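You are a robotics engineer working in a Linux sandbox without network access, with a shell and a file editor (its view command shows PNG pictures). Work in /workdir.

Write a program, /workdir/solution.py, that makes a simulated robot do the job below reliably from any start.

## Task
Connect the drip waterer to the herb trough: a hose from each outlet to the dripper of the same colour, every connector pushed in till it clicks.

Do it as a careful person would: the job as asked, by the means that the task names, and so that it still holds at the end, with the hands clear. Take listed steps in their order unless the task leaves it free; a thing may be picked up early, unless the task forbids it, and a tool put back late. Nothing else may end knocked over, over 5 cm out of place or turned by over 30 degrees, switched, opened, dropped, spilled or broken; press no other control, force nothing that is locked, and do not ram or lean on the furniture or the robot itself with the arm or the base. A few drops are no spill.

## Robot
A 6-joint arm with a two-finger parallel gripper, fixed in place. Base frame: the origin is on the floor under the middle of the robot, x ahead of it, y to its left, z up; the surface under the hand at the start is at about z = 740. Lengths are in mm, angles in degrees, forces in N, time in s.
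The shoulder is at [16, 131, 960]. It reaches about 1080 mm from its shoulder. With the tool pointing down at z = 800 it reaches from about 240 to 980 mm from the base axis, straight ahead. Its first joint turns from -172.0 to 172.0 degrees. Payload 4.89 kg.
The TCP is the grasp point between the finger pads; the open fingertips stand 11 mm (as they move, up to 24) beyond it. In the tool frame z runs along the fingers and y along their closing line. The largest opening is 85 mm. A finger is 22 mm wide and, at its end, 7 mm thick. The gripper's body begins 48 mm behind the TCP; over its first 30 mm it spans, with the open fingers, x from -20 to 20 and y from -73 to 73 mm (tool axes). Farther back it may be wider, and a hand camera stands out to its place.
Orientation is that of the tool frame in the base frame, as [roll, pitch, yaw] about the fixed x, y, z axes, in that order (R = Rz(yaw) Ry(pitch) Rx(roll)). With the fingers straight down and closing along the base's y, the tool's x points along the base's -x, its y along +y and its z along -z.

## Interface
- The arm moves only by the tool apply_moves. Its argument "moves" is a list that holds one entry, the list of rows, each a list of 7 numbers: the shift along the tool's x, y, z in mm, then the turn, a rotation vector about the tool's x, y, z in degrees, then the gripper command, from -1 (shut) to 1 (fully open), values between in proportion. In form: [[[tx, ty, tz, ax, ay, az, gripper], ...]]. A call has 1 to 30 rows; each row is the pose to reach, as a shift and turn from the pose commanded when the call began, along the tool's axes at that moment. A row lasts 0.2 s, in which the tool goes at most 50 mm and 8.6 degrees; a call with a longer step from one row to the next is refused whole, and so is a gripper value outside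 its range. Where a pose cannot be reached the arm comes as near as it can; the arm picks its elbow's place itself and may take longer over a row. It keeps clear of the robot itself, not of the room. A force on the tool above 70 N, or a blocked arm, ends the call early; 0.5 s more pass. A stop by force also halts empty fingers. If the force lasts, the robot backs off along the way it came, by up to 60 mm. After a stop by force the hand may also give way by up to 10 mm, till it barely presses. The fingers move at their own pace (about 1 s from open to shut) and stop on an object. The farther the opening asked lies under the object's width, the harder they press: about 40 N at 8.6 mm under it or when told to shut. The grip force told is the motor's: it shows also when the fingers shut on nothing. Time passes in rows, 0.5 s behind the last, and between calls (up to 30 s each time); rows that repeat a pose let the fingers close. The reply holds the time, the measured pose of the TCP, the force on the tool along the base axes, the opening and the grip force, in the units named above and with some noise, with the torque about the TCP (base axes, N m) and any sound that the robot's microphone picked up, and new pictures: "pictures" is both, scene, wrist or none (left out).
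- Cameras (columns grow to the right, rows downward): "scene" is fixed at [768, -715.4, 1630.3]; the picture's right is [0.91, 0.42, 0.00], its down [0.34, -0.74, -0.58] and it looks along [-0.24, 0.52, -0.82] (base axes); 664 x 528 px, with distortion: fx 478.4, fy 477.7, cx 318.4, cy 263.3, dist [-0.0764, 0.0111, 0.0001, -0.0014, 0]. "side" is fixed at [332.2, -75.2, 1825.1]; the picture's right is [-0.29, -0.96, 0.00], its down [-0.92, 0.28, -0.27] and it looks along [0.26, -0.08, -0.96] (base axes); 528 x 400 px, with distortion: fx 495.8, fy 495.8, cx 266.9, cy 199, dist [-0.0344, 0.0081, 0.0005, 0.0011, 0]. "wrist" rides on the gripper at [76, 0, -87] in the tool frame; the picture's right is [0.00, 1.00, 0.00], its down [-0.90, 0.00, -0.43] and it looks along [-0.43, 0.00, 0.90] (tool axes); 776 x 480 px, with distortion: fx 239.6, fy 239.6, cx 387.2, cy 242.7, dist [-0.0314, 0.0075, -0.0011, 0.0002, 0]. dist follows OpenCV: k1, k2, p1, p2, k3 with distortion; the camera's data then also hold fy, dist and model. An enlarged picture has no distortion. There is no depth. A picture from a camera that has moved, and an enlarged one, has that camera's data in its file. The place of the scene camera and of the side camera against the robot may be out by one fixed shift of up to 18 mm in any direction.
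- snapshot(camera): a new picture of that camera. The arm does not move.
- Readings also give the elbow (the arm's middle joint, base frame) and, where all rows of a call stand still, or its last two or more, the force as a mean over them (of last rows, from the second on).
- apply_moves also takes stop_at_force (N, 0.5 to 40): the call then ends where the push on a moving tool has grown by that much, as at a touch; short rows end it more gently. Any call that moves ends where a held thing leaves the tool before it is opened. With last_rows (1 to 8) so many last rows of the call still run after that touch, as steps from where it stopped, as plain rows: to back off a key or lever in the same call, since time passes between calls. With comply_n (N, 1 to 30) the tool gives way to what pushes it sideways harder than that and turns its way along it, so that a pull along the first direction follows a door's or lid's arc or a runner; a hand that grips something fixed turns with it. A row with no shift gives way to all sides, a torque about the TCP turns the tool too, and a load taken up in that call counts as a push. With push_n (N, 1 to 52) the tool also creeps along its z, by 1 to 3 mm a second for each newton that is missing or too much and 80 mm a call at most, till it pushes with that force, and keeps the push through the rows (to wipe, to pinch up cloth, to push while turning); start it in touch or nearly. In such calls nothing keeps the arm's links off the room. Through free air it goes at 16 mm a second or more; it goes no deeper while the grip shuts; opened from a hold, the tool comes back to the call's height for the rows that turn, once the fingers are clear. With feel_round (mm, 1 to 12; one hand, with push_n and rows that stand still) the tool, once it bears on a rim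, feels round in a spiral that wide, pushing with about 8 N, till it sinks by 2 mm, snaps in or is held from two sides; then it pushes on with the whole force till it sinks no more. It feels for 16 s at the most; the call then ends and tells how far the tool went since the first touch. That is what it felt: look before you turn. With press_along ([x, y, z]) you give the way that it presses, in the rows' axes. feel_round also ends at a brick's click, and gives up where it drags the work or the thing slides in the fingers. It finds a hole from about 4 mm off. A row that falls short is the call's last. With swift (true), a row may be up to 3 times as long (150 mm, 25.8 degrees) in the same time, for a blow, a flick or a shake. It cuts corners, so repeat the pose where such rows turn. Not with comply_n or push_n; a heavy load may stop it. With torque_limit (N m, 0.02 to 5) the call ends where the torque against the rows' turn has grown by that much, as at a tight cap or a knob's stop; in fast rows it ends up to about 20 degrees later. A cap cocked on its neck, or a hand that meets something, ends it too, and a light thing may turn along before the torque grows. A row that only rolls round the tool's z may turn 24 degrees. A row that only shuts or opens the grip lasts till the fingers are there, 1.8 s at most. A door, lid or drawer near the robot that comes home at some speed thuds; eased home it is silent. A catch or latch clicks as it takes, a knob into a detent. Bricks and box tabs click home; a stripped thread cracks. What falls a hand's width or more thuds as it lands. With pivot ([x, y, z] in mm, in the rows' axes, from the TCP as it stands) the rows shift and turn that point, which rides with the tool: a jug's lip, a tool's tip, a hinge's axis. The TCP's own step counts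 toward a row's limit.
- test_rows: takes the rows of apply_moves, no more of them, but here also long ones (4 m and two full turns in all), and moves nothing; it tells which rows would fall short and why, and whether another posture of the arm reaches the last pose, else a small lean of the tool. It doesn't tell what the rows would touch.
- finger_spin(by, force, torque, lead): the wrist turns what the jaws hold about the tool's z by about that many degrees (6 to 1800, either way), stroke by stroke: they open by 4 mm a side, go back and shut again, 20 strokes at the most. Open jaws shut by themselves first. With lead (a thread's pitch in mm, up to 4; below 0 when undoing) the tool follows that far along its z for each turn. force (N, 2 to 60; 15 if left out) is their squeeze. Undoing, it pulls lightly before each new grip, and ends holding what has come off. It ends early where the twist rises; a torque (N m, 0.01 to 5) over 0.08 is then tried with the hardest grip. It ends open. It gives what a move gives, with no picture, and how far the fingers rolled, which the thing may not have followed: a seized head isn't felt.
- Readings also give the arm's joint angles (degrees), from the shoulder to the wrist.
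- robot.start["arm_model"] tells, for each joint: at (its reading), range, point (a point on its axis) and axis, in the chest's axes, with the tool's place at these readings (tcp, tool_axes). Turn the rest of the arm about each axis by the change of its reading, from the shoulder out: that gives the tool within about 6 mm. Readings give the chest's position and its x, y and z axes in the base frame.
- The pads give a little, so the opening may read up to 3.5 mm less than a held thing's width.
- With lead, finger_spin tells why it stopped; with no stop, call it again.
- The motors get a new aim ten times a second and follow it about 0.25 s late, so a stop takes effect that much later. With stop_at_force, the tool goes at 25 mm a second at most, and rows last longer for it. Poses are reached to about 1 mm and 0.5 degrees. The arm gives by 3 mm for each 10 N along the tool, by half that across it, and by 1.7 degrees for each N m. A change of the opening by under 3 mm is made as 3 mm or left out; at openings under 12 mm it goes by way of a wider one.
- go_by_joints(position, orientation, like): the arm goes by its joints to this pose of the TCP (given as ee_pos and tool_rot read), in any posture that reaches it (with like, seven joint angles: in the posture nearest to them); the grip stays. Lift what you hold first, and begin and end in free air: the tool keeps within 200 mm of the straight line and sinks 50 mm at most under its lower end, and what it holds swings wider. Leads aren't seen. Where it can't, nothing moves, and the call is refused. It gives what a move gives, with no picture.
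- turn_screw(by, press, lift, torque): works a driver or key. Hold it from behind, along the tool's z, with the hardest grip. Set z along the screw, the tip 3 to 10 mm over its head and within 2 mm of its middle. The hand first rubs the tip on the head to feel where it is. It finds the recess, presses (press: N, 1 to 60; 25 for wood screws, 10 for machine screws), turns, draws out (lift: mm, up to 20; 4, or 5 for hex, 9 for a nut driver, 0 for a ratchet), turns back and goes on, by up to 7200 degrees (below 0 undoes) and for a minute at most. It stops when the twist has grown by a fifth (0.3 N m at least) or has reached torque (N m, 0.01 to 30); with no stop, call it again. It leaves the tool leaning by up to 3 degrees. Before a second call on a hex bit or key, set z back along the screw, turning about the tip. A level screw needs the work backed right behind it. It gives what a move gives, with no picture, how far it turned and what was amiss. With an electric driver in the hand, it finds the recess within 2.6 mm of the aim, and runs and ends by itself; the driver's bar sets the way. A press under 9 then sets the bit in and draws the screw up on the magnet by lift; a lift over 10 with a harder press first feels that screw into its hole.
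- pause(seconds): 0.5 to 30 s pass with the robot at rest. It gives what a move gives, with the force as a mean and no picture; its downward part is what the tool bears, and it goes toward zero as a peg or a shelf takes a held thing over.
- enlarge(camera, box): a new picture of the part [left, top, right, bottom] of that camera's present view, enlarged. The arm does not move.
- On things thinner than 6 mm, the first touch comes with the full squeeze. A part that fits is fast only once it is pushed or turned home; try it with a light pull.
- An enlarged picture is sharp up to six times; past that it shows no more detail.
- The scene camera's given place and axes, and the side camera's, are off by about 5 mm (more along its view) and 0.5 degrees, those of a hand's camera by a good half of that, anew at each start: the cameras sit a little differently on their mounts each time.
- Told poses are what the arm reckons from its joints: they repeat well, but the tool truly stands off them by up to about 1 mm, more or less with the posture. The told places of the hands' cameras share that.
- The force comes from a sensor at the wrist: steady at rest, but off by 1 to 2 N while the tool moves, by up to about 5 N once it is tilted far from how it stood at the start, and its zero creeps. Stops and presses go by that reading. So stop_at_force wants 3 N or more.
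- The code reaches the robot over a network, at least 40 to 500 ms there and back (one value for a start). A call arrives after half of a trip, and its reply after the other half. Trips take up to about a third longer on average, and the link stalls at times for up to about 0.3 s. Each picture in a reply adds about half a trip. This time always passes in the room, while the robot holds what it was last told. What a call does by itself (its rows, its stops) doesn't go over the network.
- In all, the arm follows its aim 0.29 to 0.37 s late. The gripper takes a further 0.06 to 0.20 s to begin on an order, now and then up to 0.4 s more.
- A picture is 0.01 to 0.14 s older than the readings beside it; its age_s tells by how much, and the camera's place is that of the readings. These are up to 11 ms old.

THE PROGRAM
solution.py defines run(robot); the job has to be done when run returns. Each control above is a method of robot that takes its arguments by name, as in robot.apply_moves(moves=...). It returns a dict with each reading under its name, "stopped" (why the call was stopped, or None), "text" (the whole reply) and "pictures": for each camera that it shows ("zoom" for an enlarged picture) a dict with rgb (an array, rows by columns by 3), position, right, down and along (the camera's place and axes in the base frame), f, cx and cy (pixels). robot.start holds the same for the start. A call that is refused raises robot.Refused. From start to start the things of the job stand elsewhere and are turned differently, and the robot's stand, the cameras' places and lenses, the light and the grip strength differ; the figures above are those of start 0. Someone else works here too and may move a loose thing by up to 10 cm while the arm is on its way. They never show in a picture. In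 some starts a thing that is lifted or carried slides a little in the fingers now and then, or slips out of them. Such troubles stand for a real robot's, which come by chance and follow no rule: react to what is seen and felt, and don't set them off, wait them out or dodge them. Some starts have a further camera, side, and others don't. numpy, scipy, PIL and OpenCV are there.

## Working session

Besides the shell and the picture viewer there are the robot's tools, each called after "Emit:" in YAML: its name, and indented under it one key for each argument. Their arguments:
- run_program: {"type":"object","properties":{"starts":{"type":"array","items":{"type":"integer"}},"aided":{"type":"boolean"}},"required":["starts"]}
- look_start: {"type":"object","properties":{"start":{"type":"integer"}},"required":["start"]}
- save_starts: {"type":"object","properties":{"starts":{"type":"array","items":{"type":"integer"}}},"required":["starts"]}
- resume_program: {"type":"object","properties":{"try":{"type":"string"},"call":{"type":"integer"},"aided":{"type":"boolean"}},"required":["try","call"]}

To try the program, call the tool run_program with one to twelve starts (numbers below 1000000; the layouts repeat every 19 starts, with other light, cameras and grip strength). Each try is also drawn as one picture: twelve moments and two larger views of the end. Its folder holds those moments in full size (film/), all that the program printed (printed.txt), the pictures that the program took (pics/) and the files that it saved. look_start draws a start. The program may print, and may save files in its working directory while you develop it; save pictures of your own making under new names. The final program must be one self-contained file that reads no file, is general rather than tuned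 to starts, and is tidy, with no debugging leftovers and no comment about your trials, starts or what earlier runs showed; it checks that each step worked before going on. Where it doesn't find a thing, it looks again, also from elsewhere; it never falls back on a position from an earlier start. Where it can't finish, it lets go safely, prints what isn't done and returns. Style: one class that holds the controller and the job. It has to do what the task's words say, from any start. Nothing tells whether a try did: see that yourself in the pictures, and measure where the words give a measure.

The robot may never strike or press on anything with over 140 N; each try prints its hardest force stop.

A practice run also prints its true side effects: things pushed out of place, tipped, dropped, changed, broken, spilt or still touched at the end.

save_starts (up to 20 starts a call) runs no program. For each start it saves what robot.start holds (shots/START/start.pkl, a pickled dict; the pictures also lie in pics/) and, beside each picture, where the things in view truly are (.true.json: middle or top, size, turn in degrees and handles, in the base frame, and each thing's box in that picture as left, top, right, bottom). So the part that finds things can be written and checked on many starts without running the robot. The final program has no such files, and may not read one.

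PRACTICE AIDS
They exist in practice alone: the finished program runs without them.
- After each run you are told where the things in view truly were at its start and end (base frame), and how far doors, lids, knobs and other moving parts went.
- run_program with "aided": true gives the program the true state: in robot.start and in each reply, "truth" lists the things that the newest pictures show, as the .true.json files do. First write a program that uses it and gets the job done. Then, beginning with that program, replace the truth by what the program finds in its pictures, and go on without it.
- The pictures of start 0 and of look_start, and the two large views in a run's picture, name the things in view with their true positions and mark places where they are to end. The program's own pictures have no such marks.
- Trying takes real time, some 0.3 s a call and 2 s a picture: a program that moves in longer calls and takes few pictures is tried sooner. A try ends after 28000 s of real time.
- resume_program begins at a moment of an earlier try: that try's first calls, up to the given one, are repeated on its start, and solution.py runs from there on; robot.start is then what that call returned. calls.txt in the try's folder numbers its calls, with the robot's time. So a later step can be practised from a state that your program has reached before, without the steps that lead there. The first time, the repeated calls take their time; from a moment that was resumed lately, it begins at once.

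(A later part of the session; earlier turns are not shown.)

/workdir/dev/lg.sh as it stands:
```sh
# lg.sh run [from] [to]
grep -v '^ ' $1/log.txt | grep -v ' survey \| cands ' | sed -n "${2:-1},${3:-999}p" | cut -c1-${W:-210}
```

Emit:
run_program:
  starts: [38,40,41,43,45,46,47,49,53,55]
  aided: true

```text
start 38: the program ran to its end; ended at 1650 s after 831 calls; force stops 0; side effects: none; picture: runs/013_start38/film.png
truly, at the start (base frame, mm): drip hose middle [630.0, 144.0, 754.0]; hose connector middle [511.0, 161.0, 757.0], turned -88.0 degrees; hose connector middle [513.0, 121.0, 757.0], turned -88.0 degrees; drip hose middle [632.0, 64.0, 754.0]; hose connector middle [514.0, 81.0, 757.0], turned -88.0 degrees; hose connector middle [515.0, 41.0, 757.0], turned -88.0 degrees; drip hose middle [634.0, -16.0, 754.0]; hose connector middle [516.0, 1.0, 757.0], turned -88.0 degrees; hose connector middle [517.0, -39.0, 757.0], turned -88.0 degrees; drip hose middle [647.0, -481.0, 754.0]; hose connector middle [528.0, -464.0, 757.0], turned -88.0 degrees; hose connector middle [530.0, -504.0, 757.0], turned -88.0 degrees; drip hose middle [650.0, -571.0, 754.0]; hose connector middle [531.0, -554.0, 757.0], turned -88.0 degrees; hose connector middle [532.0, -594.0, 757.0], turned -88.0 degrees; drip waterer middle [552.0, -243.0, 792.0], turned -88.0 degrees
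truly, at the end (base frame, mm): drip hose middle [650.0, -194.0, 938.0]; hose connector middle [552.0, -243.0, 845.0], turned -63.0 degrees; hose connector middle [709.0, -99.0, 846.0], turned -105.0 degrees; drip hose middle [632.0, -170.0, 957.0]; hose connector middle [711.0, -169.0, 847.0], turned -152.0 degrees; hose connector middle [550.0, -164.0, 845.0], turned -105.0 degrees; drip hose middle [636.0, -254.0, 937.0]; hose connector middle [714.0, -309.0, 847.0], turned -82.0 degrees; hose connector middle [551.0, -204.0, 845.0], turned -91.0 degrees; drip hose middle [636.0, -335.0, 951.0]; hose connector middle [716.0, -379.0, 847.0], turned -106.0 degrees; hose connector middle [554.0, -284.0, 845.0], turned -124.0 degrees; drip hose middle [629.0, -263.0, 951.0]; hose connector middle [554.0, -323.0, 845.0], turned -86.0 degrees; hose connector middle [713.0, -239.0, 847.0], turned -15.0 degrees; drip waterer middle [552.0, -244.0, 792.0], turned -89.0 degrees
Green hose: a connector is no longer where it was seen; looking again.
The purple hose has clicked in at both ends.
The blue hose has clicked in at both ends.
The green hose has clicked in at both ends.
The yellow hose has clicked in at both ends, but was not seen all along.
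The red hose has clicked in at both ends.

start 40: the program ran to its end; ended at 2541 s after 1217 calls; force stops 0; side effects: none; picture: runs/013_start40/film.png
truly, at the start (base frame, mm): drip hose middle [671.0, -464.0, 754.0]; hose connector middle [608.0, -362.0, 757.0], turned -139.0 degrees; hose connector middle [578.0, -388.0, 757.0], turned -139.0 degrees; drip hose middle [611.0, -517.0, 754.0]; hose connector middle [548.0, -415.0, 757.0], turned -139.0 degrees; hose connector middle [518.0, -441.0, 757.0], turned -139.0 degrees; drip hose middle [551.0, -570.0, 754.0]; hose connector middle [488.0, -468.0, 757.0], turned -139.0 degrees; hose connector middle [458.0, -494.0, 757.0], turned -139.0 degrees; drip hose middle [202.0, -877.0, 754.0]; hose connector middle [139.0, -775.0, 757.0], turned -139.0 degrees; hose connector middle [109.0, -801.0, 757.0], turned -139.0 degrees; drip hose middle [135.0, -936.0, 754.0]; hose connector middle [71.0, -834.0, 757.0], turned -139.0 degrees; hose connector middle [41.0, -861.0, 757.0], turned -139.0 degrees; drip waterer middle [324.0, -652.0, 792.0], turned -139.0 degrees
truly, at the end (base frame, mm): drip hose middle [616.0, -714.0, 891.0]; hose connector middle [582.0, -661.0, 768.0], turned 178.0 degrees; hose connector middle [536.0, -681.0, 847.0], turned -165.0 degrees; drip hose middle [435.0, -667.0, 956.0]; hose connector middle [483.0, -727.0, 847.0], turned -178.0 degrees; hose connector middle [384.0, -600.0, 845.0], turned -151.0 degrees; drip hose middle [400.0, -712.0, 931.0]; hose connector middle [378.0, -819.0, 847.0], turned -132.0 degrees; hose connector middle [354.0, -627.0, 845.0], turned -160.0 degrees; drip hose middle [317.0, -771.0, 949.0]; hose connector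 middle [325.0, -865.0, 847.0], turned -138.0 degrees; hose connector middle [294.0, -680.0, 845.0], turned -163.0 degrees; drip hose middle [361.0, -712.0, 945.0]; hose connector middle [264.0, -705.0, 845.0], turned -132.0 degrees; hose connector middle [430.0, -773.0, 847.0], turned -53.0 degrees; drip waterer middle [324.0, -652.0, 792.0], turned -139.0 degrees
Blue hose: a loose end had to be laid in a better place; looking again.
Blue hose: a loose end had to be laid in a better place; looking again.
Purple hose: a loose end had to be laid in a better place; looking again.
Purple hose: a connector is no longer where it was seen; looking again.
Green hose: a loose end had to be laid in a better place; looking again.

start 41: the program ran to its end; ended at 2355 s after 1129 calls; force stops 0; side effects: none; picture: runs/013_start41/film.png
truly, at the start (base frame, mm): drip hose middle [800.0, -109.0, 754.0]; hose connector middle [727.0, -14.0, 757.0], turned -133.0 degrees; hose connector middle [700.0, -43.0, 757.0], turned -133.0 degrees; drip hose middle [745.0, -167.0, 754.0]; hose connector middle [673.0, -72.0, 757.0], turned -133.0 degrees; hose connector middle [645.0, -101.0, 757.0], turned -133.0 degrees; drip hose middle [690.0, -226.0, 754.0]; hose connector middle [618.0, -130.0, 757.0], turned -133.0 degrees; hose connector middle [590.0, -159.0, 757.0], turned -133.0 degrees; drip hose middle [372.0, -564.0, 754.0]; hose connector middle [299.0, -469.0, 757.0], turned -133.0 degrees; hose connector middle [272.0, -498.0, 757.0], turned -133.0 degrees; drip hose middle [310.0, -630.0, 754.0]; hose connector middle [238.0, -535.0, 757.0], turned -133.0 degrees; hose connector middle [210.0, -564.0, 757.0], turned -133.0 degrees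; drip waterer middle [472.0, -329.0, 792.0], turned -133.0 degrees
truly, at the end (base frame, mm): drip hose middle [577.0, -369.0, 934.0]; hose connector middle [472.0, -329.0, 845.0], turned -116.0 degrees; hose connector middle [685.0, -337.0, 847.0], turned -149.0 degrees; drip hose middle [579.0, -336.0, 957.0]; hose connector middle [637.0, -388.0, 847.0], turned 148.0 degrees; hose connector middle [527.0, -272.0, 845.0], turned -136.0 degrees; drip hose middle [547.0, -388.0, 939.0]; hose connector middle [541.0, -489.0, 847.0], turned -139.0 degrees; hose connector middle [499.0, -301.0, 845.0], turned -139.0 degrees; drip hose middle [493.0, -441.0, 942.0]; hose connector middle [493.0, -540.0, 847.0], turned -135.0 degrees; hose connector middle [445.0, -359.0, 845.0], turned -157.0 degrees; drip hose middle [434.0, -475.0, 852.0]; hose connector middle [417.0, -388.0, 845.0], turned -121.0 degrees; hose connector middle [488.0, -458.0, 759.0], turned -132.0 degrees; herb trough middle [607.0, -455.0, 822.0], turned -133.0 degrees
Purple hose: a socket is no longer where it was seen; looking again.
Purple hose: a loose end had to be laid in a better place; looking again.
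Purple hose: the fingers missed a connector; looking again.
Purple hose: a loose end had to be laid in a better place; looking again.
Purple hose: a loose end had to be laid in a better place; looking again.

start 43: the program ran to its end; ended at 1646 s after 777 calls; force stops 0; side effects: none; picture: runs/013_start43/film.png
truly, at the start (base frame, mm): drip hose middle [668.0, -405.0, 754.0]; hose connector middle [602.0, -305.0, 757.0], turned -137.0 degrees; hose connector middle [573.0, -332.0, 757.0], turned -137.0 degrees; drip hose middle [609.0, -460.0, 754.0]; hose connector middle [543.0, -359.0, 757.0], turned -137.0 degrees; hose connector middle [514.0, -386.0, 757.0], turned -137.0 degrees; drip hose middle [550.0, -514.0, 754.0]; hose connector middle [485.0, -414.0, 757.0], turned -137.0 degrees; hose connector middle [455.0, -441.0, 757.0], turned -137.0 degrees; drip hose middle [209.0, -829.0, 754.0]; hose connector middle [143.0, -729.0, 757.0], turned -137.0 degrees; hose connector middle [114.0, -756.0, 757.0], turned -137.0 degrees; drip hose middle [143.0, -891.0, 754.0]; hose connector middle [77.0, -790.0, 757.0], turned -137.0 degrees; hose connector middle [48.0, -817.0, 757.0], turned -137.0 degrees
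truly, at the end (base frame, mm): drip hose middle [426.0, -643.0, 937.0]; hose connector middle [325.0, -602.0, 845.0], turned -110.0 degrees; hose connector middle [537.0, -625.0, 847.0], turned -150.0 degrees; drip hose middle [439.0, -610.0, 957.0]; hose connector middle [485.0, -672.0, 847.0], turned 167.0 degrees; hose connector middle [384.0, -548.0, 845.0], turned -151.0 degrees; drip hose middle [404.0, -665.0, 927.0]; hose connector middle [383.0, -767.0, 847.0], turned -133.0 degrees; hose connector middle [354.0, -576.0, 845.0], turned -139.0 degrees; drip hose middle [325.0, -721.0, 947.0]; hose connector middle [331.0, -814.0, 847.0], turned -137.0 degrees; hose connector middle [296.0, -630.0, 845.0], turned -151.0 degrees; drip hose middle [372.0, -642.0, 921.0]; hose connector middle [266.0, -656.0, 845.0], turned -133.0 degrees; hose connector middle [434.0, -720.0, 847.0], turned -69.0 degrees; drip waterer middle [325.0, -602.0, 792.0], turned -137.0 degrees
The purple hose has clicked in at both ends.
The blue hose has clicked in at both ends.
The green hose has clicked in at both ends.
The yellow hose has clicked in at both ends.
The red hose has clicked in at both ends.

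start 45: the program ran to its end; ended at 1946 s after 1015 calls; force stops 0; side effects: none; picture: runs/013_start45/film.png
truly, at the start (base frame, mm): drip hose middle [483.0, 441.0, 754.0]; hose connector middle [365.0, 460.0, 757.0], turned -90.0 degrees; hose connector middle [365.0, 420.0, 757.0], turned -90.0 degrees; drip hose middle [483.0, 361.0, 754.0]; hose connector middle [365.0, 380.0, 757.0], turned -90.0 degrees; hose connector middle [365.0, 340.0, 757.0], turned -90.0 degrees; drip hose middle [484.0, 281.0, 754.0]; hose connector middle [365.0, 300.0, 757.0], turned -90.0 degrees; hose connector middle [366.0, 260.0, 757.0], turned -90.0 degrees; drip hose middle [486.0, -184.0, 754.0]; hose connector middle [367.0, -165.0, 757.0], turned -90.0 degrees; hose connector middle [367.0, -205.0, 757.0], turned -90.0 degrees; drip hose middle [486.0, -274.0, 754.0]; hose connector middle [368.0, -255.0, 757.0], turned -90.0 degrees; hose connector middle [368.0, -295.0, 757.0], turned -90.0 degrees; drip waterer middle [396.0, 55.0, 792.0], turned -90.0 degrees
truly, at the end (base frame, mm): drip hose middle [483.0, 441.0, 754.0]; hose connector middle [365.0, 460.0, 757.0], turned -90.0 degrees; hose connector middle [365.0, 420.0, 757.0], turned -90.0 degrees; drip hose middle [483.0, 144.0, 907.0]; hose connector middle [464.0, 171.0, 771.0], turned -167.0 degrees; hose connector middle [396.0, 135.0, 845.0], turned -151.0 degrees; drip hose middle [490.0, 87.0, 914.0]; hose connector middle [397.0, 94.0, 845.0], turned 44.0 degrees; hose connector middle [557.0, -13.0, 847.0], turned 111.0 degrees; drip hose middle [476.0, -9.0, 922.0]; hose connector middle [557.0, -83.0, 847.0], turned -86.0 degrees; hose connector middle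 [397.0, 14.0, 845.0], turned -60.0 degrees; drip hose middle [485.0, 64.0, 922.0]; hose connector middle [398.0, -24.0, 846.0], turned -25.0 degrees; hose connector middle [557.0, 55.0, 847.0], turned -8.0 degrees; drip waterer middle [396.0, 55.0, 792.0], turned -90.0 degrees
Purple hose: a loose end had to be laid in a better place; looking again.
Red hose: the free end of a hose was not found; looking again.
Red hose: the free end of a hose was not found; looking again.
Red hose: the free end of a hose was not found; looking again.
Red hose: the free end of a hose was not found; looking again.

start 46: the program ran to its end; ended at 2115 s after 1110 calls; force stops 0; side effects: none; picture: runs/013_start46/film.png
truly, at the start (base frame, mm): drip hose middle [326.0, 668.0, 754.0]; hose connector middle [232.0, 594.0, 757.0], turned -42.0 degrees; hose connector middle [262.0, 567.0, 757.0], turned -42.0 degrees; drip hose middle [386.0, 615.0, 754.0]; hose connector middle [291.0, 540.0, 757.0], turned -42.0 degrees; hose connector middle [321.0, 514.0, 757.0], turned -42.0 degrees; drip hose middle [445.0, 561.0, 754.0]; hose connector middle [351.0, 487.0, 757.0], turned -42.0 degrees; hose connector middle [380.0, 460.0, 757.0], turned -42.0 degrees; drip hose middle [789.0, 248.0, 754.0]; hose connector middle [695.0, 174.0, 757.0], turned -42.0 degrees; hose connector middle [724.0, 147.0, 757.0], turned -42.0 degrees; drip hose middle [856.0, 188.0, 754.0]; hose connector middle [761.0, 114.0, 757.0], turned -42.0 degrees; hose connector middle [791.0, 87.0, 757.0], turned -42.0 degrees; drip waterer middle [552.0, 344.0, 792.0], turned -42.0 degrees
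truly, at the end (base frame, mm): drip hose middle [326.0, 669.0, 754.0]; hose connector middle [232.0, 594.0, 757.0], turned -42.0 degrees; hose connector middle [253.0, 577.0, 757.0], turned -49.0 degrees; drip hose middle [559.0, 454.0, 957.0]; hose connector middle [609.0, 511.0, 846.0], turned -107.0 degrees; hose connector middle [498.0, 396.0, 844.0], turned -60.0 degrees; drip hose middle [631.0, 421.0, 902.0]; hose connector middle [713.0, 418.0, 848.0], turned -58.0 degrees; hose connector middle [527.0, 368.0, 845.0], turned -54.0 degrees; drip hose middle [696.0, 283.0, 912.0]; hose connector middle [765.0, 370.0, 849.0], turned -107.0 degrees; hose connector middle [584.0, 312.0, 846.0], turned -87.0 degrees; drip hose middle [660.0, 378.0, 869.0]; hose connector middle [611.0, 284.0, 845.0], turned -33.0 degrees; hose connector middle [633.0, 395.0, 759.0], turned 60.0 degrees; drip waterer middle [555.0, 340.0, 792.0], turned -45.0 degrees
Purple hose: a socket is no longer where it was seen; looking again.
Purple hose: a connector slipped while it was pushed; looking again.
Purple hose: a loose end had to be laid in a better place; looking again.
Purple hose: a loose end had to be laid in a better place; looking again.
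Green hose: a connector is no longer where it was seen; looking again.

start 47: the program ran to its end; ended at 1576 s after 852 calls; force stops 0; side effects: none; picture: runs/013_start47/film.png
truly, at the start (base frame, mm): drip hose middle [642.0, -373.0, 754.0]; hose connector middle [581.0, -270.0, 757.0], turned -140.0 degrees; hose connector middle [551.0, -295.0, 757.0], turned -140.0 degrees; drip hose middle [581.0, -424.0, 754.0]; hose connector middle [520.0, -321.0, 757.0], turned -140.0 degrees; hose connector middle [490.0, -347.0, 757.0], turned -140.0 degrees; drip hose middle [520.0, -476.0, 754.0]; hose connector middle [459.0, -373.0, 757.0], turned -140.0 degrees; hose connector middle [429.0, -399.0, 757.0], turned -140.0 degrees; drip hose middle [165.0, -776.0, 754.0]; hose connector middle [104.0, -673.0, 757.0], turned -140.0 degrees; hose connector middle [74.0, -699.0, 757.0], turned -140.0 degrees; drip hose middle [96.0, -834.0, 754.0]; hose connector middle [35.0, -731.0, 757.0], turned -140.0 degrees; hose connector middle [5.0, -757.0, 757.0], turned -140.0 degrees; drip waterer middle [291.0, -554.0, 792.0], turned -140.0 degrees
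truly, at the end (base frame, mm): drip hose middle [391.0, -598.0, 938.0]; hose connector middle [291.0, -554.0, 845.0], turned -135.0 degrees; hose connector middle [502.0, -586.0, 847.0], turned -164.0 degrees; drip hose middle [395.0, -573.0, 956.0]; hose connector middle [449.0, -631.0, 847.0], turned 154.0 degrees; hose connector middle [352.0, -503.0, 845.0], turned -151.0 degrees; drip hose middle [383.0, -606.0, 901.0]; hose connector middle [342.0, -721.0, 847.0], turned -131.0 degrees; hose connector middle [322.0, -529.0, 845.0], turned -158.0 degrees; drip hose middle [306.0, -667.0, 941.0]; hose connector middle [288.0, -766.0, 847.0], turned -165.0 degrees; hose connector middle [261.0, -580.0, 845.0], turned -170.0 degrees; drip hose middle [356.0, -604.0, 917.0]; hose connector middle [231.0, -606.0, 845.0], turned -75.0 degrees; hose connector middle [395.0, -677.0, 847.0], turned -77.0 degrees; herb trough middle [411.0, -695.0, 822.0], turned -140.0 degrees
Green hose: a connector is no longer where it was seen; looking again.
The purple hose has clicked in at both ends, but was not seen all along.
The blue hose has clicked in at both ends.
The green hose has clicked in at both ends.
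The yellow hose has clicked in at both ends, but was not seen all along.
The red hose has clicked in at both ends.

start 49: the program ran to its end; ended at 2179 s after 1155 calls; force stops 0; side effects: none; picture: runs/013_start49/film.png
truly, at the start (base frame, mm): drip hose middle [806.0, 242.0, 754.0]; hose connector middle [688.0, 266.0, 757.0], turned -92.0 degrees; hose connector middle [687.0, 226.0, 757.0], turned -92.0 degrees; drip hose middle [803.0, 162.0, 754.0]; hose connector middle [685.0, 186.0, 757.0], turned -92.0 degrees; hose connector middle [684.0, 146.0, 757.0], turned -92.0 degrees; drip hose middle [800.0, 82.0, 754.0]; hose connector middle [683.0, 106.0, 757.0], turned -92.0 degrees; hose connector middle [681.0, 66.0, 757.0], turned -92.0 degrees; drip hose middle [783.0, -383.0, 754.0]; hose connector middle [666.0, -358.0, 757.0], turned -92.0 degrees; hose connector middle [664.0, -398.0, 757.0], turned -92.0 degrees; drip hose middle [780.0, -472.0, 754.0]; hose connector middle [663.0, -448.0, 757.0], turned -92.0 degrees; hose connector middle [661.0, -488.0, 757.0], turned -92.0 degrees; drip waterer middle [703.0, -139.0, 792.0], turned -92.0 degrees
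truly, at the end (base frame, mm): drip hose middle [817.0, -72.0, 907.0]; hose connector middle [869.0, -6.0, 847.0], turned -167.0 degrees; hose connector middle [811.0, -62.0, 771.0], turned -176.0 degrees; drip hose middle [792.0, -73.0, 957.0]; hose connector middle [867.0, -75.0, 847.0], turned -153.0 degrees; hose connector middle [708.0, -62.0, 845.0], turned -107.0 degrees; drip hose middle [801.0, -130.0, 930.0]; hose connector middle [861.0, -215.0, 847.0], turned -87.0 degrees; hose connector middle [706.0, -102.0, 845.0], turned -96.0 degrees; drip hose middle [792.0, -241.0, 955.0]; hose connector middle [703.0, -182.0, 846.0], turned -91.0 degrees; hose connector middle [859.0, -285.0, 847.0], turned -56.0 degrees; drip hose middle [773.0, -155.0, 945.0]; hose connector middle [700.0, -221.0, 845.0], turned -88.0 degrees; hose connector middle [864.0, -146.0, 847.0], turned -13.0 degrees; drip waterer middle [704.0, -142.0, 792.0], turned -93.0 degrees
Green hose: the fingers met something beside a hose; looking again.
Green hose: the fingers met something beside a hose; looking again.
Green hose: the fingers met something beside a hose; looking again.
Green hose: a connector was lost or stopped on its way; looking again.
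Green hose: the fingers met something beside a hose; looking again.

start 53: the program ran to its end; ended at 1959 s after 926 calls; force stops 0; side effects: none; picture: runs/013_start53/film.png
truly, at the start (base frame, mm): drip hose middle [715.0, 184.0, 754.0]; hose connector middle [598.0, 211.0, 757.0], turned -93.0 degrees; hose connector middle [596.0, 171.0, 757.0], turned -93.0 degrees; drip hose middle [710.0, 104.0, 754.0]; hose connector middle [594.0, 131.0, 757.0], turned -93.0 degrees; hose connector middle [591.0, 91.0, 757.0], turned -93.0 degrees; drip hose middle [706.0, 25.0, 754.0]; hose connector middle [589.0, 51.0, 757.0], turned -93.0 degrees; hose connector middle [587.0, 12.0, 757.0], turned -93.0 degrees; drip hose middle [679.0, -440.0, 754.0]; hose connector middle [562.0, -413.0, 757.0], turned -93.0 degrees; hose connector middle [560.0, -453.0, 757.0], turned -93.0 degrees; drip hose middle [674.0, -529.0, 754.0]; hose connector middle [557.0, -503.0, 757.0], turned -93.0 degrees; hose connector middle [554.0, -543.0, 757.0], turned -93.0 degrees; drip waterer middle [604.0, -195.0, 792.0], turned -93.0 degrees
truly, at the end (base frame, mm): drip hose middle [709.0, -158.0, 937.0]; hose connector middle [606.0, -199.0, 845.0], turned -74.0 degrees; hose connector middle [773.0, -65.0, 847.0], turned -104.0 degrees; drip hose middle [692.0, -126.0, 957.0]; hose connector middle [768.0, -134.0, 847.0], turned -167.0 degrees; hose connector middle [610.0, -119.0, 845.0], turned -107.0 degrees; drip hose middle [706.0, -182.0, 927.0]; hose connector middle [759.0, -274.0, 847.0], turned -94.0 degrees; hose connector middle [609.0, -159.0, 845.0], turned -112.0 degrees; drip hose middle [693.0, -345.0, 893.0]; hose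 connector middle [754.0, -344.0, 847.0], turned -31.0 degrees; hose connector middle [606.0, -240.0, 846.0], turned -111.0 degrees; drip hose middle [673.0, -198.0, 927.0]; hose connector middle [603.0, -278.0, 845.0], turned -99.0 degrees; hose connector middle [764.0, -205.0, 847.0], turned -23.0 degrees; herb trough middle [788.0, -206.0, 822.0], turned -94.0 degrees
The purple hose has clicked in at both ends.
The blue hose has clicked in at both ends.
The green hose has clicked in at both ends.
The yellow hose has clicked in at both ends.
The red hose has clicked in at both ends.

start 55: the program ran to its end; ended at 1739 s after 878 calls; force stops 0; side effects: none; picture: runs/013_start55/film.png
truly, at the start (base frame, mm): drip hose middle [564.0, -363.0, 754.0]; hose connector middle [501.0, -262.0, 757.0], turned -138.0 degrees; hose connector middle [471.0, -288.0, 757.0], turned -138.0 degrees; drip hose middle [505.0, -416.0, 754.0]; hose connector middle [441.0, -315.0, 757.0], turned -138.0 degrees; hose connector middle [411.0, -341.0, 757.0], turned -138.0 degrees; drip hose middle [445.0, -470.0, 754.0]; hose connector middle [381.0, -368.0, 757.0], turned -138.0 degrees; hose connector middle [351.0, -395.0, 757.0], turned -138.0 degrees; drip hose middle [98.0, -779.0, 754.0]; hose connector middle [34.0, -677.0, 757.0], turned -138.0 degrees; hose connector middle [4.0, -704.0, 757.0], turned -138.0 degrees; drip hose middle [30.0, -839.0, 754.0]; hose connector middle [-33.0, -737.0, 757.0], turned -138.0 degrees; hose connector middle [-63.0, -764.0, 757.0], turned -138.0 degrees; drip waterer middle [218.0, -553.0, 792.0], turned -138.0 degrees
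truly, at the end (base frame, mm): drip hose middle [564.0, -363.0, 754.0]; hose connector middle [501.0, -262.0, 757.0], turned -138.0 degrees; hose connector middle [471.0, -288.0, 757.0], turned -138.0 degrees; drip hose middle [505.0, -416.0, 754.0]; hose connector middle [441.0, -315.0, 757.0], turned -138.0 degrees; hose connector middle [411.0, -341.0, 757.0], turned -138.0 degrees; drip hose middle [260.0, -615.0, 951.0]; hose connector middle [272.0, -718.0, 847.0], turned -143.0 degrees; hose connector middle [240.0, -525.0, 846.0], turned -161.0 degrees; drip hose middle [249.0, -667.0, 901.0]; hose connector middle [221.0, -765.0, 848.0], turned -172.0 degrees; hose connector middle [199.0, -651.0, 770.0], turned 113.0 degrees; drip hose middle [218.0, -659.0, 868.0]; hose connector middle [148.0, -601.0, 845.0], turned -77.0 degrees; hose connector middle [216.0, -619.0, 759.0], turned -60.0 degrees; drip waterer middle [210.0, -550.0, 792.0], turned -140.0 degrees
Purple hose: a connector was lost or stopped on its way; looking again.
Purple hose: a loose end had to be laid in a better place; looking again.
Purple hose: a connector was lost or stopped on its way; looking again.
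Blue hose: a connector was lost or stopped on its way; looking again.
Blue hose: a connector was lost or stopped on its way; looking again.
```

```bash
cd /workdir; for s in 41 46; do echo == $s; W=150 sh dev/lg.sh runs/013_start$s | grep -v 'held\|trace\|spares'; done
```

```text
== 41
#28 t42 shoulder [-525  -43  960]
#78 t125 PLAN1 yellow O from [-28 205 758] lean 40 g 180 h -2 land [ 14 137] detour 30 cost 30
#106 t206 CLICK after 10 calls
#156 t287 B [ 22 123 774] tilt 13 dir -150 err [-1.  1.  1.] tilt 13
#156 t287 PLAN2 yellow D from [ 22 123 774] lean 35 g -91 h -62 cost 34
#181 t362 CLICK after 10 calls
#211 t412 inspect [[0, 0, 0, 1, 0], [0, 0, 0, 1, 0]] [0 0 0 1 0] {3: (408, 92, 1, 1023)}
#211 t412 PLAN1 blue D from [ -28 -220  758] lean 35 g 180 h -2 land [ 170 -208] detour 0 cost 25
#243 t498 CLICK after 11 calls
#293 t574 B [ 182 -206  773] tilt 19 dir 130 err [0. 1. 0.] tilt 19
#293 t574 PLAN2 blue O from [ 182 -206  773] lean 35 g 52 h -17 cost 13
#320 t648 CLICK after 10 calls
#351 t703 inspect [[0, 1, 0, 1, 0], [0, 1, 0, 1, 0]] [0 1 0 1 0] {1: (408, 80, -94, 1029), 3: (414, 92, 2, 1024)}
#351 t703 PLAN1 purple O from [ -28 -310  758] lean 35 g 180 h 13 land [  26 -143] detour 0 cost 29
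#382 t792 CLICK after 10 calls
#433 t872 B [  37 -144  774] tilt 20 dir 155 err [-0.  1.  1.] tilt 19
#433 t872 PLAN2 purple D from [  37 -144  774] lean 35 g 50 h 58 cost 58
#458 t947 TROUBLE a socket is no longer where it was seen
#465 t979 STOP in go<recover<recover [  33 -150  793] [ 1.4 -1.   1.1] stopped in row 10: the force on the tool changed b
#495 t1030 inspect [[1, 1, 0, 1, 0], [0, 1, 0, 1, 0]] [0 1 0 1 0] {0: (408, 145, -162, 877), 1: (414, 113, -29, 1008), 3: (408, 119, 42, 1003)}
#541 t1100 B [ 106 -103  759] tilt 89 dir 26 err [1. 1. 1.] tilt 90
#558 t1174 LAY [ 106 -103  759] -> [  50 -165  757] True [  54 -140  785]
#558 t1174 TROUBLE a loose end had to be laid in a better place
#583 t1202 inspect [[1, 1, 0, 1, 0], [0, 1, 0, 1, 0]] [0 1 0 1 0] {0: (414, 138, -174, 878), 1: (408, 114, -30, 1007), 3: (408, 118, 42, 1003)}
#629 t1276 B [102 -93 760] tilt 82 dir 25 err [-0.  1.  1.] tilt 82
#629 t1276 PLAN2 purple D from [102 -93 760] lean 55 g 50 h -47 cost 92
#639 t1317 TROUBLE the fingers missed a connector
#670 t1374 inspect [[1, 1, 0, 1, 0], [0, 1, 0, 1, 0]] [0 1 0 1 0] {0: (408, 126, -180, 872), 1: (408, 113, -30, 1008), 3: (408, 119, 43, 1002)}
#716 t1450 B [ 78 -94 761] tilt 79 dir 28 err [0. 2. 2.] tilt 79
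#732 t1522 LAY [ 78 -94 761] -> [  50 -165  760] True [  41 -165  814]
#732 t1522 TROUBLE a loose end had to be laid in a better place
#757 t1551 inspect [[1, 1, 0, 1, 0], [0, 1, 0, 1, 0]] [0 1 0 1 0] {0: (408, 132, -176, 870), 1: (408, 115, -30, 1006), 3: (408, 118, 42, 1003)}
#757 t1551 PLAN1 red O from [-28 285 758] lean 35 g 180 h -2 land [ 14 147] detour 0 cost 26
#789 t1643 CLICK after 11 calls
#841 t1735 B [ 24 148 774] tilt 16 dir -127 err [-0.  1.  1.] tilt 16
#841 t1735 PLAN2 red D from [ 24 148 774] lean 35 g -16 h -62 cost 15
#850 t1784 STOP in go<pinch<take [ 16 150 797] [ 1.9  0.4 -1.3] stopped in row 16: the force on the tool changed b
#869 t1821 CLICK after 10 calls
#899 t1871 inspect [[1, 1, 0, 1, 1], [0, 1, 0, 1, 1]] [0 1 0 1 1] {0: (402, 134, -172, 874), 1: (408, 112, -29, 1007), 3: (408, 118, 43, 1004), 4: (40
#899 t1871 PLAN1 green D from [-28 365 758] lean 35 g 180 h -17 land [192 202] detour 0 cost 38
#932 t1963 CLICK after 12 calls
#983 t2048 B [198 201 773] tilt 20 dir -157 err [0. 1. 1.] tilt 21
#983 t2048 PLAN2 green O from [198 201 773] lean 35 g -82 h -2 cost 18
#1011 t2125 CLICK after 10 calls
#1041 t2173 inspect [[1, 1, 1, 1, 1], [0, 1, 1, 1, 1]] [0 1 1 1 1] {0: (408, 134, -173, 871), 1: (408, 113, -29, 1008), 2: (408, 136, 3, 987), 3: (408
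#1087 t2250 B [ 98 -87 760] tilt 83 dir 22 err [1. 1. 1.] tilt 83
#1104 t2326 LAY [ 98 -87 760] -> [  50 -165  759] True [  53 -158  809]
#1104 t2326 TROUBLE a loose end had to be laid in a better place
#1129 t2354 inspect [[1, 1, 1, 1, 1], [0, 1, 1, 1, 1]] [0 1 1 1 1] {0: (438, 128, -177, 860), 1: (408, 113, -29, 1008), 2: (408, 137, 3, 985), 3: (408
#1129 t2354 CAPPED
#1129 t2354 END 9 4 cpu 372
== 46
#28 t38 shoulder [-586  133  960]
#78 t117 PLAN1 yellow O from [-29 205 758] lean 40 g -180 h -3 land [ 16 137] detour 30 cost 31
#107 t193 CLICK after 11 calls
#157 t266 B [ 24 121 775] tilt 14 dir -151 err [1. 1. 2.] tilt 13
#157 t266 PLAN2 yellow D from [ 24 121 775] lean 35 g -93 h -63 cost 33
#182 t335 CLICK after 11 calls
#212 t380 inspect [[0, 0, 0, 1, 0], [0, 0, 0, 1, 0]] [0 0 0 1 0] {3: (408, 94, 6, 1024)}
#212 t380 PLAN1 blue D from [ -27 -220  759] lean 50 g -180 h -18 land [ 151 -207] detour 0 cost 36
#244 t463 CLICK after 11 calls
#294 t537 B [ 160 -211  773] tilt 18 dir 112 err [-0.  0.  1.] tilt 18
#294 t537 PLAN2 blue O from [ 160 -211  773] lean 35 g 34 h -18 cost 13
#321 t605 CLICK after 11 calls
#351 t648 inspect [[0, 1, 0, 1, 0], [0, 1, 0, 1, 0]] [0 1 0 1 0] {1: (408, 72, -108, 1030), 3: (408, 94, 6, 1025)}
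#351 t648 PLAN1 purple O from [ -27 -310  759] lean 60 g 180 h -3 land [   8 -148] detour 0 cost 41
#383 t734 CLICK after 11 calls
#434 t809 B [  33 -150  774] tilt 14 dir 133 err [ 0. -0.  1.] tilt 14
#434 t809 PLAN2 purple D from [  33 -150  774] lean 35 g 16 h 57 cost 63
#464 t889 CLICK after 11 calls
#468 t902 STOP in go<let_go<plug [133 -43 977] [-1.1  0.  -2.4] stopped in row 16: the force on the tool changed b
#470 t907 STOP in go<let_go<plug [110 -78 952] [-0.9  0.2 -1.3] stopped in row 17: the force on the tool changed b
#472 t912 STOP in go<let_go<plug [ 128 -102  928] [-1.8 -0.4 -1.6] stopped in row 13: the force on the tool changed b
#475 t921 STOP in go<let_go<plug [ 70 -87 921] [-1.   0.1 -1. ] stopped in row 7: the force on the tool changed by
#478 t932 STOP in go<let_go<plug [129 -80 950] [-1.3 -0.2 -1.9] stopped in row 16: the force on the tool changed b
#481 t942 STOP in go<let_go<plug [113 -23 976] [-0.2 -1.3 -1.2] stopped in row 16: the force on the tool changed b
#509 t978 inspect [[1, 1, 0, 1, 0], [0, 1, 0, 1, 0]] [0 1 0 1 0] {0: (438, 131, -40, 995), 1: (414, 59, -139, 1023), 3: (408, 139, 66, 964)}
#554 t1043 B [151  29 819] tilt 55 dir 99 err [0. 1. 1.] tilt 56
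#554 t1043 PLAN2 purple D from [151  29 819] lean 45 g 55 h 27 cost 93
#583 t1104 TROUBLE a socket is no longer where it was seen
#584 t1111 STOP in carry<recover<recover [ 142  -10 1002] [ 0.8 -3.1 -1. ] stopped in row 13: the force on the tool changed b
#587 t1127 STOP in go<recover<recover [144 -10 865] [ 0.3 -1.7  4.2] stopped in row 12: the force on the tool changed b
#590 t1132 STOP in go<let_go<recover [132 -16 874] [ 0.4 -0.5  2.3] stopped in row 8: the force on the tool changed by
#591 t1134 STOP in go<let_go<recover [129 -16 874] [ 1.2 -1.   2.8] stopped in row 3: the force on the tool changed by
#592 t1135 STOP in go<let_go<recover [131 -23 873] [ 1.2 -0.5  2.2] stopped in row 5: the force on the tool changed by
#593 t1137 STOP in go<let_go<recover [125 -17 874] [ 1.5 -1.2  2.4] stopped in row 5: the force on the tool changed by
#594 t1140 STOP in go<let_go<recover [160 -32 874] [ 0.1 -1.2  3. ] stopped in row 16: the force on the tool changed b
#595 t1144 STOP in go<let_go<recover [168  -1 874] [ 1.6 -2.6  2.5] stopped in row 14: the force on the tool changed b
#596 t1145 STOP in go<let_go<recover [169  -1 874] [ 0.9 -1.7  2.4] stopped in row 3: the force on the tool changed by
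#621 t1172 inspect [[1, 1, 0, 1, 0], [0, 1, 0, 1, 0]] [0 1 0 0 0] {0: (408, 145, -32, 924), 1: (414, 57, -147, 1019), 3: (408, 141, -29, 933)}
#666 t1238 B [ 86 -72 765] tilt 59 dir 153 err [1. 0. 1.] tilt 59
#666 t1238 PLAN2 purple D from [ 86 -72 765] lean 50 g 153 h -48 cost 59
#690 t1297 STOP in go<press<insert [147  21 886] [ 5.1 -0.6  4. ] stopped in row 3: the arm was blocked (forearm on 
#690 t1297 TROUBLE a connector slipped while it was pushed
#698 t1322 STOP in go<recover<recover [ 86 -79 786] [-0.6  0.4  0.4] stopped in row 9: the force on the tool changed by
#728 t1372 inspect [[1, 1, 0, 1, 0], [0, 1, 0, 1, 0]] [0 1 0 1 0] {0: (402, 129, 5, 911), 1: (414, 41, -180, 993), 3: (402, 145, -23, 931)}
#773 t1433 B [ 88 -26 761] tilt 77 dir 137 err [1. 1. 1.] tilt 77
#783 t1474 STOP in go<lay_aside<lay_aside [  37 -164  883] [-0.3  2.4 -2.5] stopped in row 29: the force on the tool changed b
#787 t1486 STOP in go<let_go<lay_aside [  31 -173  850] [-0.1  1.6 -0.1] stopped in row 17: the force on the tool changed b
#789 t1489 STOP in go<let_go<lay_aside [  26 -179  824] [-0.5  2.3 -0.6] stopped in row 5: the force on the tool changed by
#791 t1493 STOP in go<let_go<lay_aside [  32 -184  800] [-1.9  2.6  0.5] stopped in row 5: the force on the tool changed by
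#792 t1495 STOP in go<let_go<lay_aside [  16 -179  800] [-0.2  4.2  0.5] stopped in row 8: the force on the tool changed by
#794 t1504 STOP in go<let_go<lay_aside [  75 -178  872] [-2.7  0.5 -1.2] stopped in row 21: the force on the tool changed b
#799 t1526 LAY [ 88 -26 761] -> [ -32 -166  761] True [122 -65 802]
#799 t1526 TROUBLE a loose end had to be laid in a better place
#824 t1553 inspect [[1, 1, 0, 1, 0], [0, 1, 0, 1, 0]] [0 1 0 1 0] {0: (402, 147, -46, 875), 1: (408, 24, -220, 940), 3: (258, 63, -25, 905)}
#869 t1616 B [  50 -123  758] tilt 89 dir 157 err [1. 1. 1.] tilt 89
#879 t1655 STOP in go<lay_aside<lay_aside [  85 -166  907] [-0.8  1.9 -2.2] stopped in row 8: the force on the tool changed by
#880 t1660 STOP in go<lay_aside<lay_aside [  85 -165  825] [ 0.4 -0.4  1.1] stopped in row 23: the force on the tool changed b
#883 t1669 STOP in go<let_go<lay_aside [  65 -169  889] [0.2 1.5 0.1] stopped in row 24: the force on the tool changed b
#885 t1674 STOP in go<let_go<lay_aside [  34 -176  864] [-0.2  2.3  0.4] stopped in row 14: the force on the tool changed b
#887 t1678 STOP in go<let_go<lay_aside [  34 -185  838] [0.3 1.4 0.4] stopped in row 5: the force on the tool changed by
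#889 t1684 STOP in go<let_go<lay_aside [   9 -147  814] [2.8 0.3 1.8] stopped in row 18: the force on the tool changed b
#891 t1692 STOP in go<let_go<lay_aside [  57 -181  871] [-0.9  1.4  0.2] stopped in row 17: the force on the tool changed b
#894 t1704 STOP in go<let_go<lay_aside [  86 -130  930] [ 0.1  0.2 -0.7] stopped in row 23: the force on the tool changed b
#896 t1711 LAY [  50 -123  758] -> [ -36 -269  758] True [  99 -141  789]
#896 t1711 TROUBLE a loose end had to be laid in a better place
#899 t1716 STOP in go<let_go<recover [ 139 -119  921] [-0.7 -1.   0.8] stopped in row 8: the force on the tool changed by
#902 t1726 STOP in go<let_go<recover [  81 -131  929] [-0.1 -0.1 -0.3] stopped in row 11: the force on the tool changed b
#904 t1731 STOP in go<let_go<recover [  76 -161  903] [-1.1  0.3 -0.3] stopped in row 13: the force on the tool changed b
#933 t1774 inspect [[1, 1, 0, 1, 0], [0, 1, 0, 1, 0]] [0 1 0 1 0] {0: (408, 147, -23, 913), 1: (408, 19, -213, 939), 3: (402, 145, -28, 930)}
#933 t1774 PLAN1 red O from [-28 285 758] lean 35 g -180 h -18 land [ 33 136] detour 0 cost 29
#965 t1859 CLICK after 10 calls
#1016 t1936 B [ 42 135 774] tilt 17 dir -150 err [1. 1. 1.] tilt 17
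#1016 t1936 PLAN2 red D from [ 42 135 774] lean 35 g -40 h -48 cost 11
#1044 t2002 CLICK after 11 calls
#1074 t2045 inspect [[1, 1, 0, 1, 1], [0, 1, 0, 1, 1]] [0 1 0 1 1] {0: (402, 143, -20, 915), 1: (408, 18, -210, 941), 3: (402, 144, -28, 930), 4: (408
#1074 t2045 PLAN1 green D from [-29 365 758] lean 40 g 180 h -18 land [193 201] detour 0 cost 42
#1081 t2080 TROUBLE a connector is no longer where it was seen
#1084 t2088 STOP in go<let_go<recover [ 81 363 854] [-0.5 -2.4 -5.2] ow 19 (row 19: joint 3 at its end (1 is at the sho
#1110 t2115 inspect [[1, 1, 0, 1, 1], [0, 1, 0, 1, 1]] [0 1 0 1 1] {0: (402, 143, -20, 915), 1: (414, 17, -211, 940), 3: (264, 88, -9, 914), 4: (408, 
#1110 t2115 CAPPED
#1110 t2115 END 7 3 cpu 335
```

```bash
cd /workdir; for s in 55 49 45; do echo == $s; W=140 sh dev/lg.sh runs/013_start$s | grep -v 'held\|trace\|spares\|CLICK\| B \[' | sed 's/stopped in row.*//'; done
```

```text
== 55
#28 t41 shoulder [-520  251  960]
#78 t120 PLAN1 yellow O from [-29 206 756] lean 40 g -180 h -12 land [ 31 133] detour 30 cost 37
#156 t273 PLAN2 yellow D from [ 37 116 773] lean 35 g -104 h -57 cost 39
#212 t390 inspect [[0, 0, 0, 1, 0], [0, 0, 0, 1, 0]] [0 0 0 1 0] {3: (408, 97, 10, 1024)}
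#212 t390 PLAN1 blue D from [ -29 -220  757] lean 40 g -180 h -27 land [ 141 -205] detour 0 cost 39
#294 t547 PLAN2 blue O from [ 167 -212  773] lean 35 g 34 h -27 cost 15
#351 t675 inspect [[0, 1, 0, 1, 0], [0, 1, 0, 1, 0]] [0 1 0 1 0] {1: (408, 81, -93, 1032), 3: (408, 97, 11, 1023)}
#351 t675 PLAN1 purple O from [ -29 -310  757] lean 80 g 180 h 63 land [  77 -145] detour 46 cost 73
#432 t847 PLAN2 purple D from [  78 -115  771] lean 55 g 96 h 63 cost 84
#443 t898 STOP in carry<plug<plug_second_end [  77 -128 1034] [-3.5 -0.8 -3.8] 
#443 t898 TROUBLE a connector was lost or stopped on its way
#448 t914 STOP in go<recover<recover [  80 -124  790] [-2.2 -0.6  0. ] 
#480 t974 inspect [[1, 1, 0, 1, 0], [0, 1, 0, 1, 0]] [0 1 0 1 0] {0: (384, 156, -41, 923), 1: (408, 81, -91, 1034), 3: (408, 98, 11, 1023)}
#542 t1119 LAY [ 60 -92 751] -> [  51 -165  771] True [  72 -126  803]
#542 t1119 TROUBLE a loose end had to be laid in a better place
#567 t1149 inspect [[1, 1, 0, 1, 0], [0, 1, 0, 1, 0]] [0 1 0 1 0] {0: (336, 139, -60, 921), 1: (408, 81, -92, 1034), 3: (408, 97, 10, 1023)}
#599 t1199 STOP in travel<look_from<survey [ -12 -348 1097] [-1.6 -0.5 -1.1] ow 1 (row 1: joint 3 at its end (1 is at the shoul
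#604 t1202 STOP in travel<look_from<survey [ -11 -344 1096] [-1.3 -0.8 -0.5] ow 1 (row 1: joint 3 at its end (1 is at the shoul
#609 t1207 STOP in travel<look_from<survey [  -4 -292 1095] [-0.8 -0.8 -0.8] ow 2 (row 2: the arm would meet the robot's body; 
#637 t1253 PLAN2 purple D from [  56 -116  757] lean 35 g 89 h -57 cost 41
#649 t1296 STOP in carry<plug<plug_second_end [  52 -112  960] [ 0.3 -2.  -3.6] 
#649 t1296 TROUBLE a connector was lost or stopped on its way
#650 t1298 STOP in carry<recover<recover [  52 -112  962] [ 0.4 -1.9 -4.6] 
#653 t1313 STOP in go<recover<recover [  53 -111  839] [ 0.2 -0.4  0.3] 
#657 t1325 STOP in go<let_go<recover [  39 -107  953] [ 0.  -0.5 -2.3] 
#660 t1334 STOP in go<let_go<recover [-18 -87 937] [ 1.1 -2.7 -2.6] 
#661 t1336 STOP in go<let_go<recover [-18 -87 916] [ 1.1 -1.7  2.6] 
#689 t1378 inspect [[1, 0, 0, 1, 0], [0, 1, 0, 1, 0]] [0 0 0 1 0] {0: (426, 161, -58, 897), 3: (408, 96, 10, 1022), 1: (408, 234, 1, 862)}
#735 t1447 PLAN2 blue O from [ 64  23 765] lean 40 g -130 h -27 cost 29
#747 t1486 STOP in carry<plug<plug_second_end [ 69  31 837] [ 1.5 -1.3  0.9] 
#747 t1486 TROUBLE a connector was lost or stopped on its way
#752 t1507 STOP in go<recover<recover [ 69  31 788] [ 1.4 -1.3  1.4] 
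#782 t1557 inspect [[1, 0, 0, 1, 0], [0, 1, 0, 1, 0]] [0 0 0 1 0] {0: (402, 156, -58, 908), 3: (402, 91, 5, 1025), 1: (408, 213, 20, 903)}
#828 t1624 PLAN2 blue O from [ 62  20 768] lean 35 g -116 h -27 cost 50
#840 t1667 STOP in carry<plug<plug_second_end [ 60  24 952] [ 1.9 -1.7 -4.6] 
#840 t1667 TROUBLE a connector was lost or stopped on its way
#841 t1668 STOP in carry<recover<recover [ 61  24 954] [ 2.5 -1.6 -5.6] 
#844 t1684 STOP in go<recover<recover [ 60  23 829] [ 1.4 -0.9  0.5] 
#847 t1689 STOP in go<let_go<recover [ 59  24 833] [ 1.5 -0.9  1.2] 
#848 t1690 STOP in go<let_go<recover [ 58  24 833] [ 1.3 -0.9  0.2] 
#849 t1691 STOP in go<let_go<recover [ 57  24 833] [ 1.5 -0.6  0.4] 
#878 t1739 inspect [[1, 0, 0, 1, 0], [0, 1, 0, 1, 0]] [0 0 0 1 0] {0: (330, 120, -53, 920), 3: (408, 75, 10, 1023), 1: (408, 105, 8, 947)}
#878 t1739 CAPPED
#878 t1739 END 4 1 cpu 305
== 49
#28 t40 shoulder [-648  116  960]
#79 t117 PLAN1 yellow O from [-29 205 758] lean 45 g 180 h 2 land [  8 138] detour 30 cost 37
#159 t268 PLAN2 yellow D from [ 14 123 774] lean 35 g -98 h -58 cost 35
#215 t381 inspect [[0, 0, 0, 1, 0], [0, 0, 0, 1, 0]] [0 0 0 1 0] {3: (408, 94, 6, 1022)}
#215 t381 PLAN1 blue O from [ -29 -220  757] lean 55 g 180 h 2 land [  15 -137] detour 30 cost 49
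#296 t528 PLAN2 blue D from [  25 -119  774] lean 35 g 94 h 47 cost 29
#354 t646 inspect [[0, 1, 0, 1, 0], [0, 1, 0, 1, 0]] [0 1 0 1 0] {1: (408, 76, -99, 1033), 3: (408, 96, 6, 1022)}
#354 t646 PLAN1 purple O from [ -29 -311  757] lean 65 g 180 h 2 land [  14 -147] detour 0 cost 52
#435 t800 PLAN2 purple D from [  32 -148  774] lean 30 g 29 h 62 cost 57
#467 t883 STOP in go<let_go<plug [140 -39 964] [ 0.   0.  -2.7] 
#469 t890 STOP in go<let_go<plug [116 -86 939] [ 0.   1.2 -2.4] 
#471 t896 STOP in go<let_go<plug [ 143 -116  912] [-0.9  1.5 -1. ] 
#473 t900 STOP in go<let_go<plug [ 120 -113  889] [ 1.4  0.2 -0.8] 
#474 t901 STOP in go<let_go<plug [ 120 -113  886] [ 0.3 -0.5  0.9] 
#476 t909 STOP in go<let_go<plug [ 179 -101  912] [-0.8  1.8 -1.3] 
#477 t911 STOP in go<let_go<plug [169 -78 912] [ 0.9 -1.1  1.1] 
#478 t914 STOP in go<let_go<plug [176 -65 913] [-0.4 -2.6  2.7] 
#504 t947 inspect [[1, 1, 0, 1, 0], [1, 0, 0, 1, 0]] [1 0 0 1 0] {0: (408, 46, 30, 1012), 1: (438, 64, 25, 1014), 3: (408, 130, 65, 979)}
#550 t1008 PLAN2 blue D from [ -48 -139  763] lean 40 g 145 h 32 cost 25
#609 t1120 inspect [[1, 1, 0, 1, 0], [1, 1, 0, 1, 0]] [1 1 0 1 0] {0: (408, 46, 30, 1012), 1: (408, 100, -96, 1030), 3: (408, 131, 65, 977)}
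#609 t1120 PLAN1 red O from [-28 285 759] lean 45 g 180 h -13 land [ 26 143] detour 0 cost 35
#691 t1277 PLAN2 red D from [ 42 140 774] lean 35 g -42 h -58 cost 21
#749 t1388 inspect [[1, 1, 0, 1, 1], [1, 1, 0, 1, 1]] [1 0 0 1 1] {0: (408, 46, 30, 1011), 1: (438, 69, 24, 1013), 3: (408, 132, 65, 978), 4
#749 t1388 PLAN1 green D from [-29 365 759] lean 50 g 180 h -13 land [187 203] detour 0 cost 47
#756 t1427 STOP in go<pinch<take [ -6 370 785] [ 0.4  1.1 -1.4] 
#756 t1427 TROUBLE the fingers met something beside a hose
#786 t1469 inspect [[1, 1, 0, 1, 1], [1, 1, 0, 1, 1]] [1 0 0 0 1] {0: (408, 50, 29, 1014), 1: (426, 64, 26, 1015), 3: (438, 123, 78, 991), 4
#811 t1506 PLAN1 green D from [-31 382 758] lean 70 g 174 h -13 land [187 203] detour 0 cost 62
#819 t1539 STOP in go<pinch<take [-17 380 785] [ 0.9  0.5 -0.9] 
#819 t1539 TROUBLE the fingers met something beside a hose
#849 t1588 inspect [[1, 1, 0, 1, 1], [1, 1, 0, 1, 1]] [1 1 0 1 1] {0: (408, 47, 30, 1012), 1: (414, 97, -95, 1030), 3: (408, 130, 65, 977), 
#874 t1625 PLAN1 green D from [-30 381 759] lean 55 g 174 h -13 land [187 203] detour 0 cost 78
#882 t1670 STOP in go<pinch<take [-11 379 783] [ 0.3  0.9 -1.1] 
#882 t1670 TROUBLE the fingers met something beside a hose
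#912 t1713 inspect [[1, 1, 0, 1, 1], [1, 1, 0, 1, 1]] [0 1 0 1 1] {0: (438, 106, 77, 1026), 1: (414, 97, -94, 1028), 3: (408, 131, 65, 979),
#938 t1754 PLAN1 green D from [-30 409 757] lean 50 g 177 h -73 land [ 61 134] detour 46 cost 84
#945 t1796 STOP in go<pinch<take [-11 408 781] [ 0.9  1.3 -0.9] 
#1023 t1924 PLAN2 green O from [ 87 109 774] lean 50 g -77 h 2 cost 26
#1034 t1968 STOP in carry<plug<plug_second_end [  86  117 1041] [ 0.3  1.2 -2.5] 
#1034 t1968 TROUBLE a connector was lost or stopped on its way
#1039 t1984 STOP in go<recover<recover [ 86 117 792] [-0.3  1.7 -1.4] 
#1070 t2030 inspect [[1, 1, 0, 1, 1], [1, 1, 1, 1, 1]] [1 1 0 0 1] {0: (408, 46, 30, 1012), 1: (414, 96, -95, 1029), 3: (438, 67, 24, 1014),
#1116 t2102 PLAN2 green O from [102  86 775] lean 35 g -65 h -13 cost 23
#1124 t2132 STOP in go<pinch<take [ 89 115 802] [-0.1  4.  -2.5] 
#1124 t2132 TROUBLE the fingers met something beside a hose
#1155 t2179 inspect [[1, 1, 0, 1, 1], [1, 1, 1, 1, 1]] [1 1 0 0 1] {0: (408, 45, 29, 1012), 1: (414, 97, -97, 1030), 3: (438, 67, 23, 1013),
#1155 t2179 CAPPED
#1155 t2179 END 9 3 cpu 427
== 45
#24 t38 shoulder [-337  -54  960]
#74 t122 PLAN1 yellow O from [-28 245 759] lean 35 g 180 h 135 land [ 37 141] detour 46 cost 43
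#154 t292 PLAN2 yellow D from [ 16 124 774] lean 40 g -101 h -60 cost 56
#184 t378 STOP in go<let_go<plug [ 131  -16 1014] [ 1.  -1.2  0.8] 
#187 t390 STOP in go<let_go<plug [ 102   36 1042] [ 1.  -1.8 -0.8] 
#215 t432 inspect [[0, 0, 0, 1, 0], [0, 0, 0, 1, 0]] [0 0 0 1 0] {3: (408, 105, 34, 1016)}
#215 t432 PLAN1 blue D from [ -28 -219  759] lean 35 g 180 h 0 land [ 172 -208] detour 0 cost 26
#297 t595 PLAN2 blue O from [ 194 -202  774] lean 35 g 76 h 75 cost 24
#352 t716 inspect [[0, 1, 0, 1, 0], [0, 1, 0, 1, 0]] [0 1 0 1 0] {1: (408, 74, -103, 1023), 3: (408, 105, 34, 1015)}
#352 t716 PLAN1 purple O from [ -28 -310  758] lean 35 g 180 h 60 land [  72 -149] detour 46 cost 58
#460 t979 LAY [  68 -113  775] -> [  50 -165  774] True [  68 -128  791]
#460 t979 TROUBLE a loose end had to be laid in a better place
#485 t1007 inspect [[1, 1, 0, 1, 0], [0, 1, 0, 1, 0]] [0 1 0 1 0] {0: (414, 146, -118, 961), 1: (408, 80, -96, 1025), 3: (408, 104, 34, 1016
#531 t1080 PLAN2 purple D from [  50 -157  772] lean 30 g 112 h 60 cost 54
#589 t1210 inspect [[1, 1, 0, 1, 0], [1, 1, 0, 1, 0]] [1 1 0 0 0] {0: (408, 80, 52, 976), 1: (402, 65, -9, 952), 3: (438, 107, 82, 970)}
#589 t1210 PLAN1 red O from [-28 285 759] lean 35 g 180 h -60 land [ 73 148] detour 46 cost 36
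#701 t1432 TROUBLE the free end of a hose was not found
#726 t1470 inspect [[1, 1, 0, 1, 1], [1, 1, 0, 1, 0]] [0 1 0 1 0] {0: (438, 66, 39, 970), 1: (402, 67, -7, 951), 3: (408, 131, 95, 927), 4: 
#798 t1584 TROUBLE the free end of a hose was not found
#823 t1619 inspect [[1, 1, 0, 1, 1], [1, 1, 0, 1, 0]] [1 1 0 1 0] {0: (408, 71, 56, 970), 1: (408, 63, -9, 945), 3: (408, 130, 95, 928), 4: 
#894 t1742 TROUBLE the free end of a hose was not found
#920 t1788 inspect [[1, 1, 0, 1, 1], [1, 1, 0, 1, 0]] [0 1 0 1 0] {0: (438, 65, 41, 971), 1: (408, 65, -9, 945), 3: (408, 132, 94, 928), 4: 
#990 t1906 TROUBLE the free end of a hose was not found
#1015 t1945 inspect [[1, 1, 0, 1, 1], [1, 1, 0, 1, 0]] [0 0 0 1 0] {0: (438, 66, 39, 969), 1: (438, 70, 10, 954), 3: (408, 131, 95, 928), 4:
#1015 t1945 CAPPED
#1015 t1945 END 7 1 cpu 314
```

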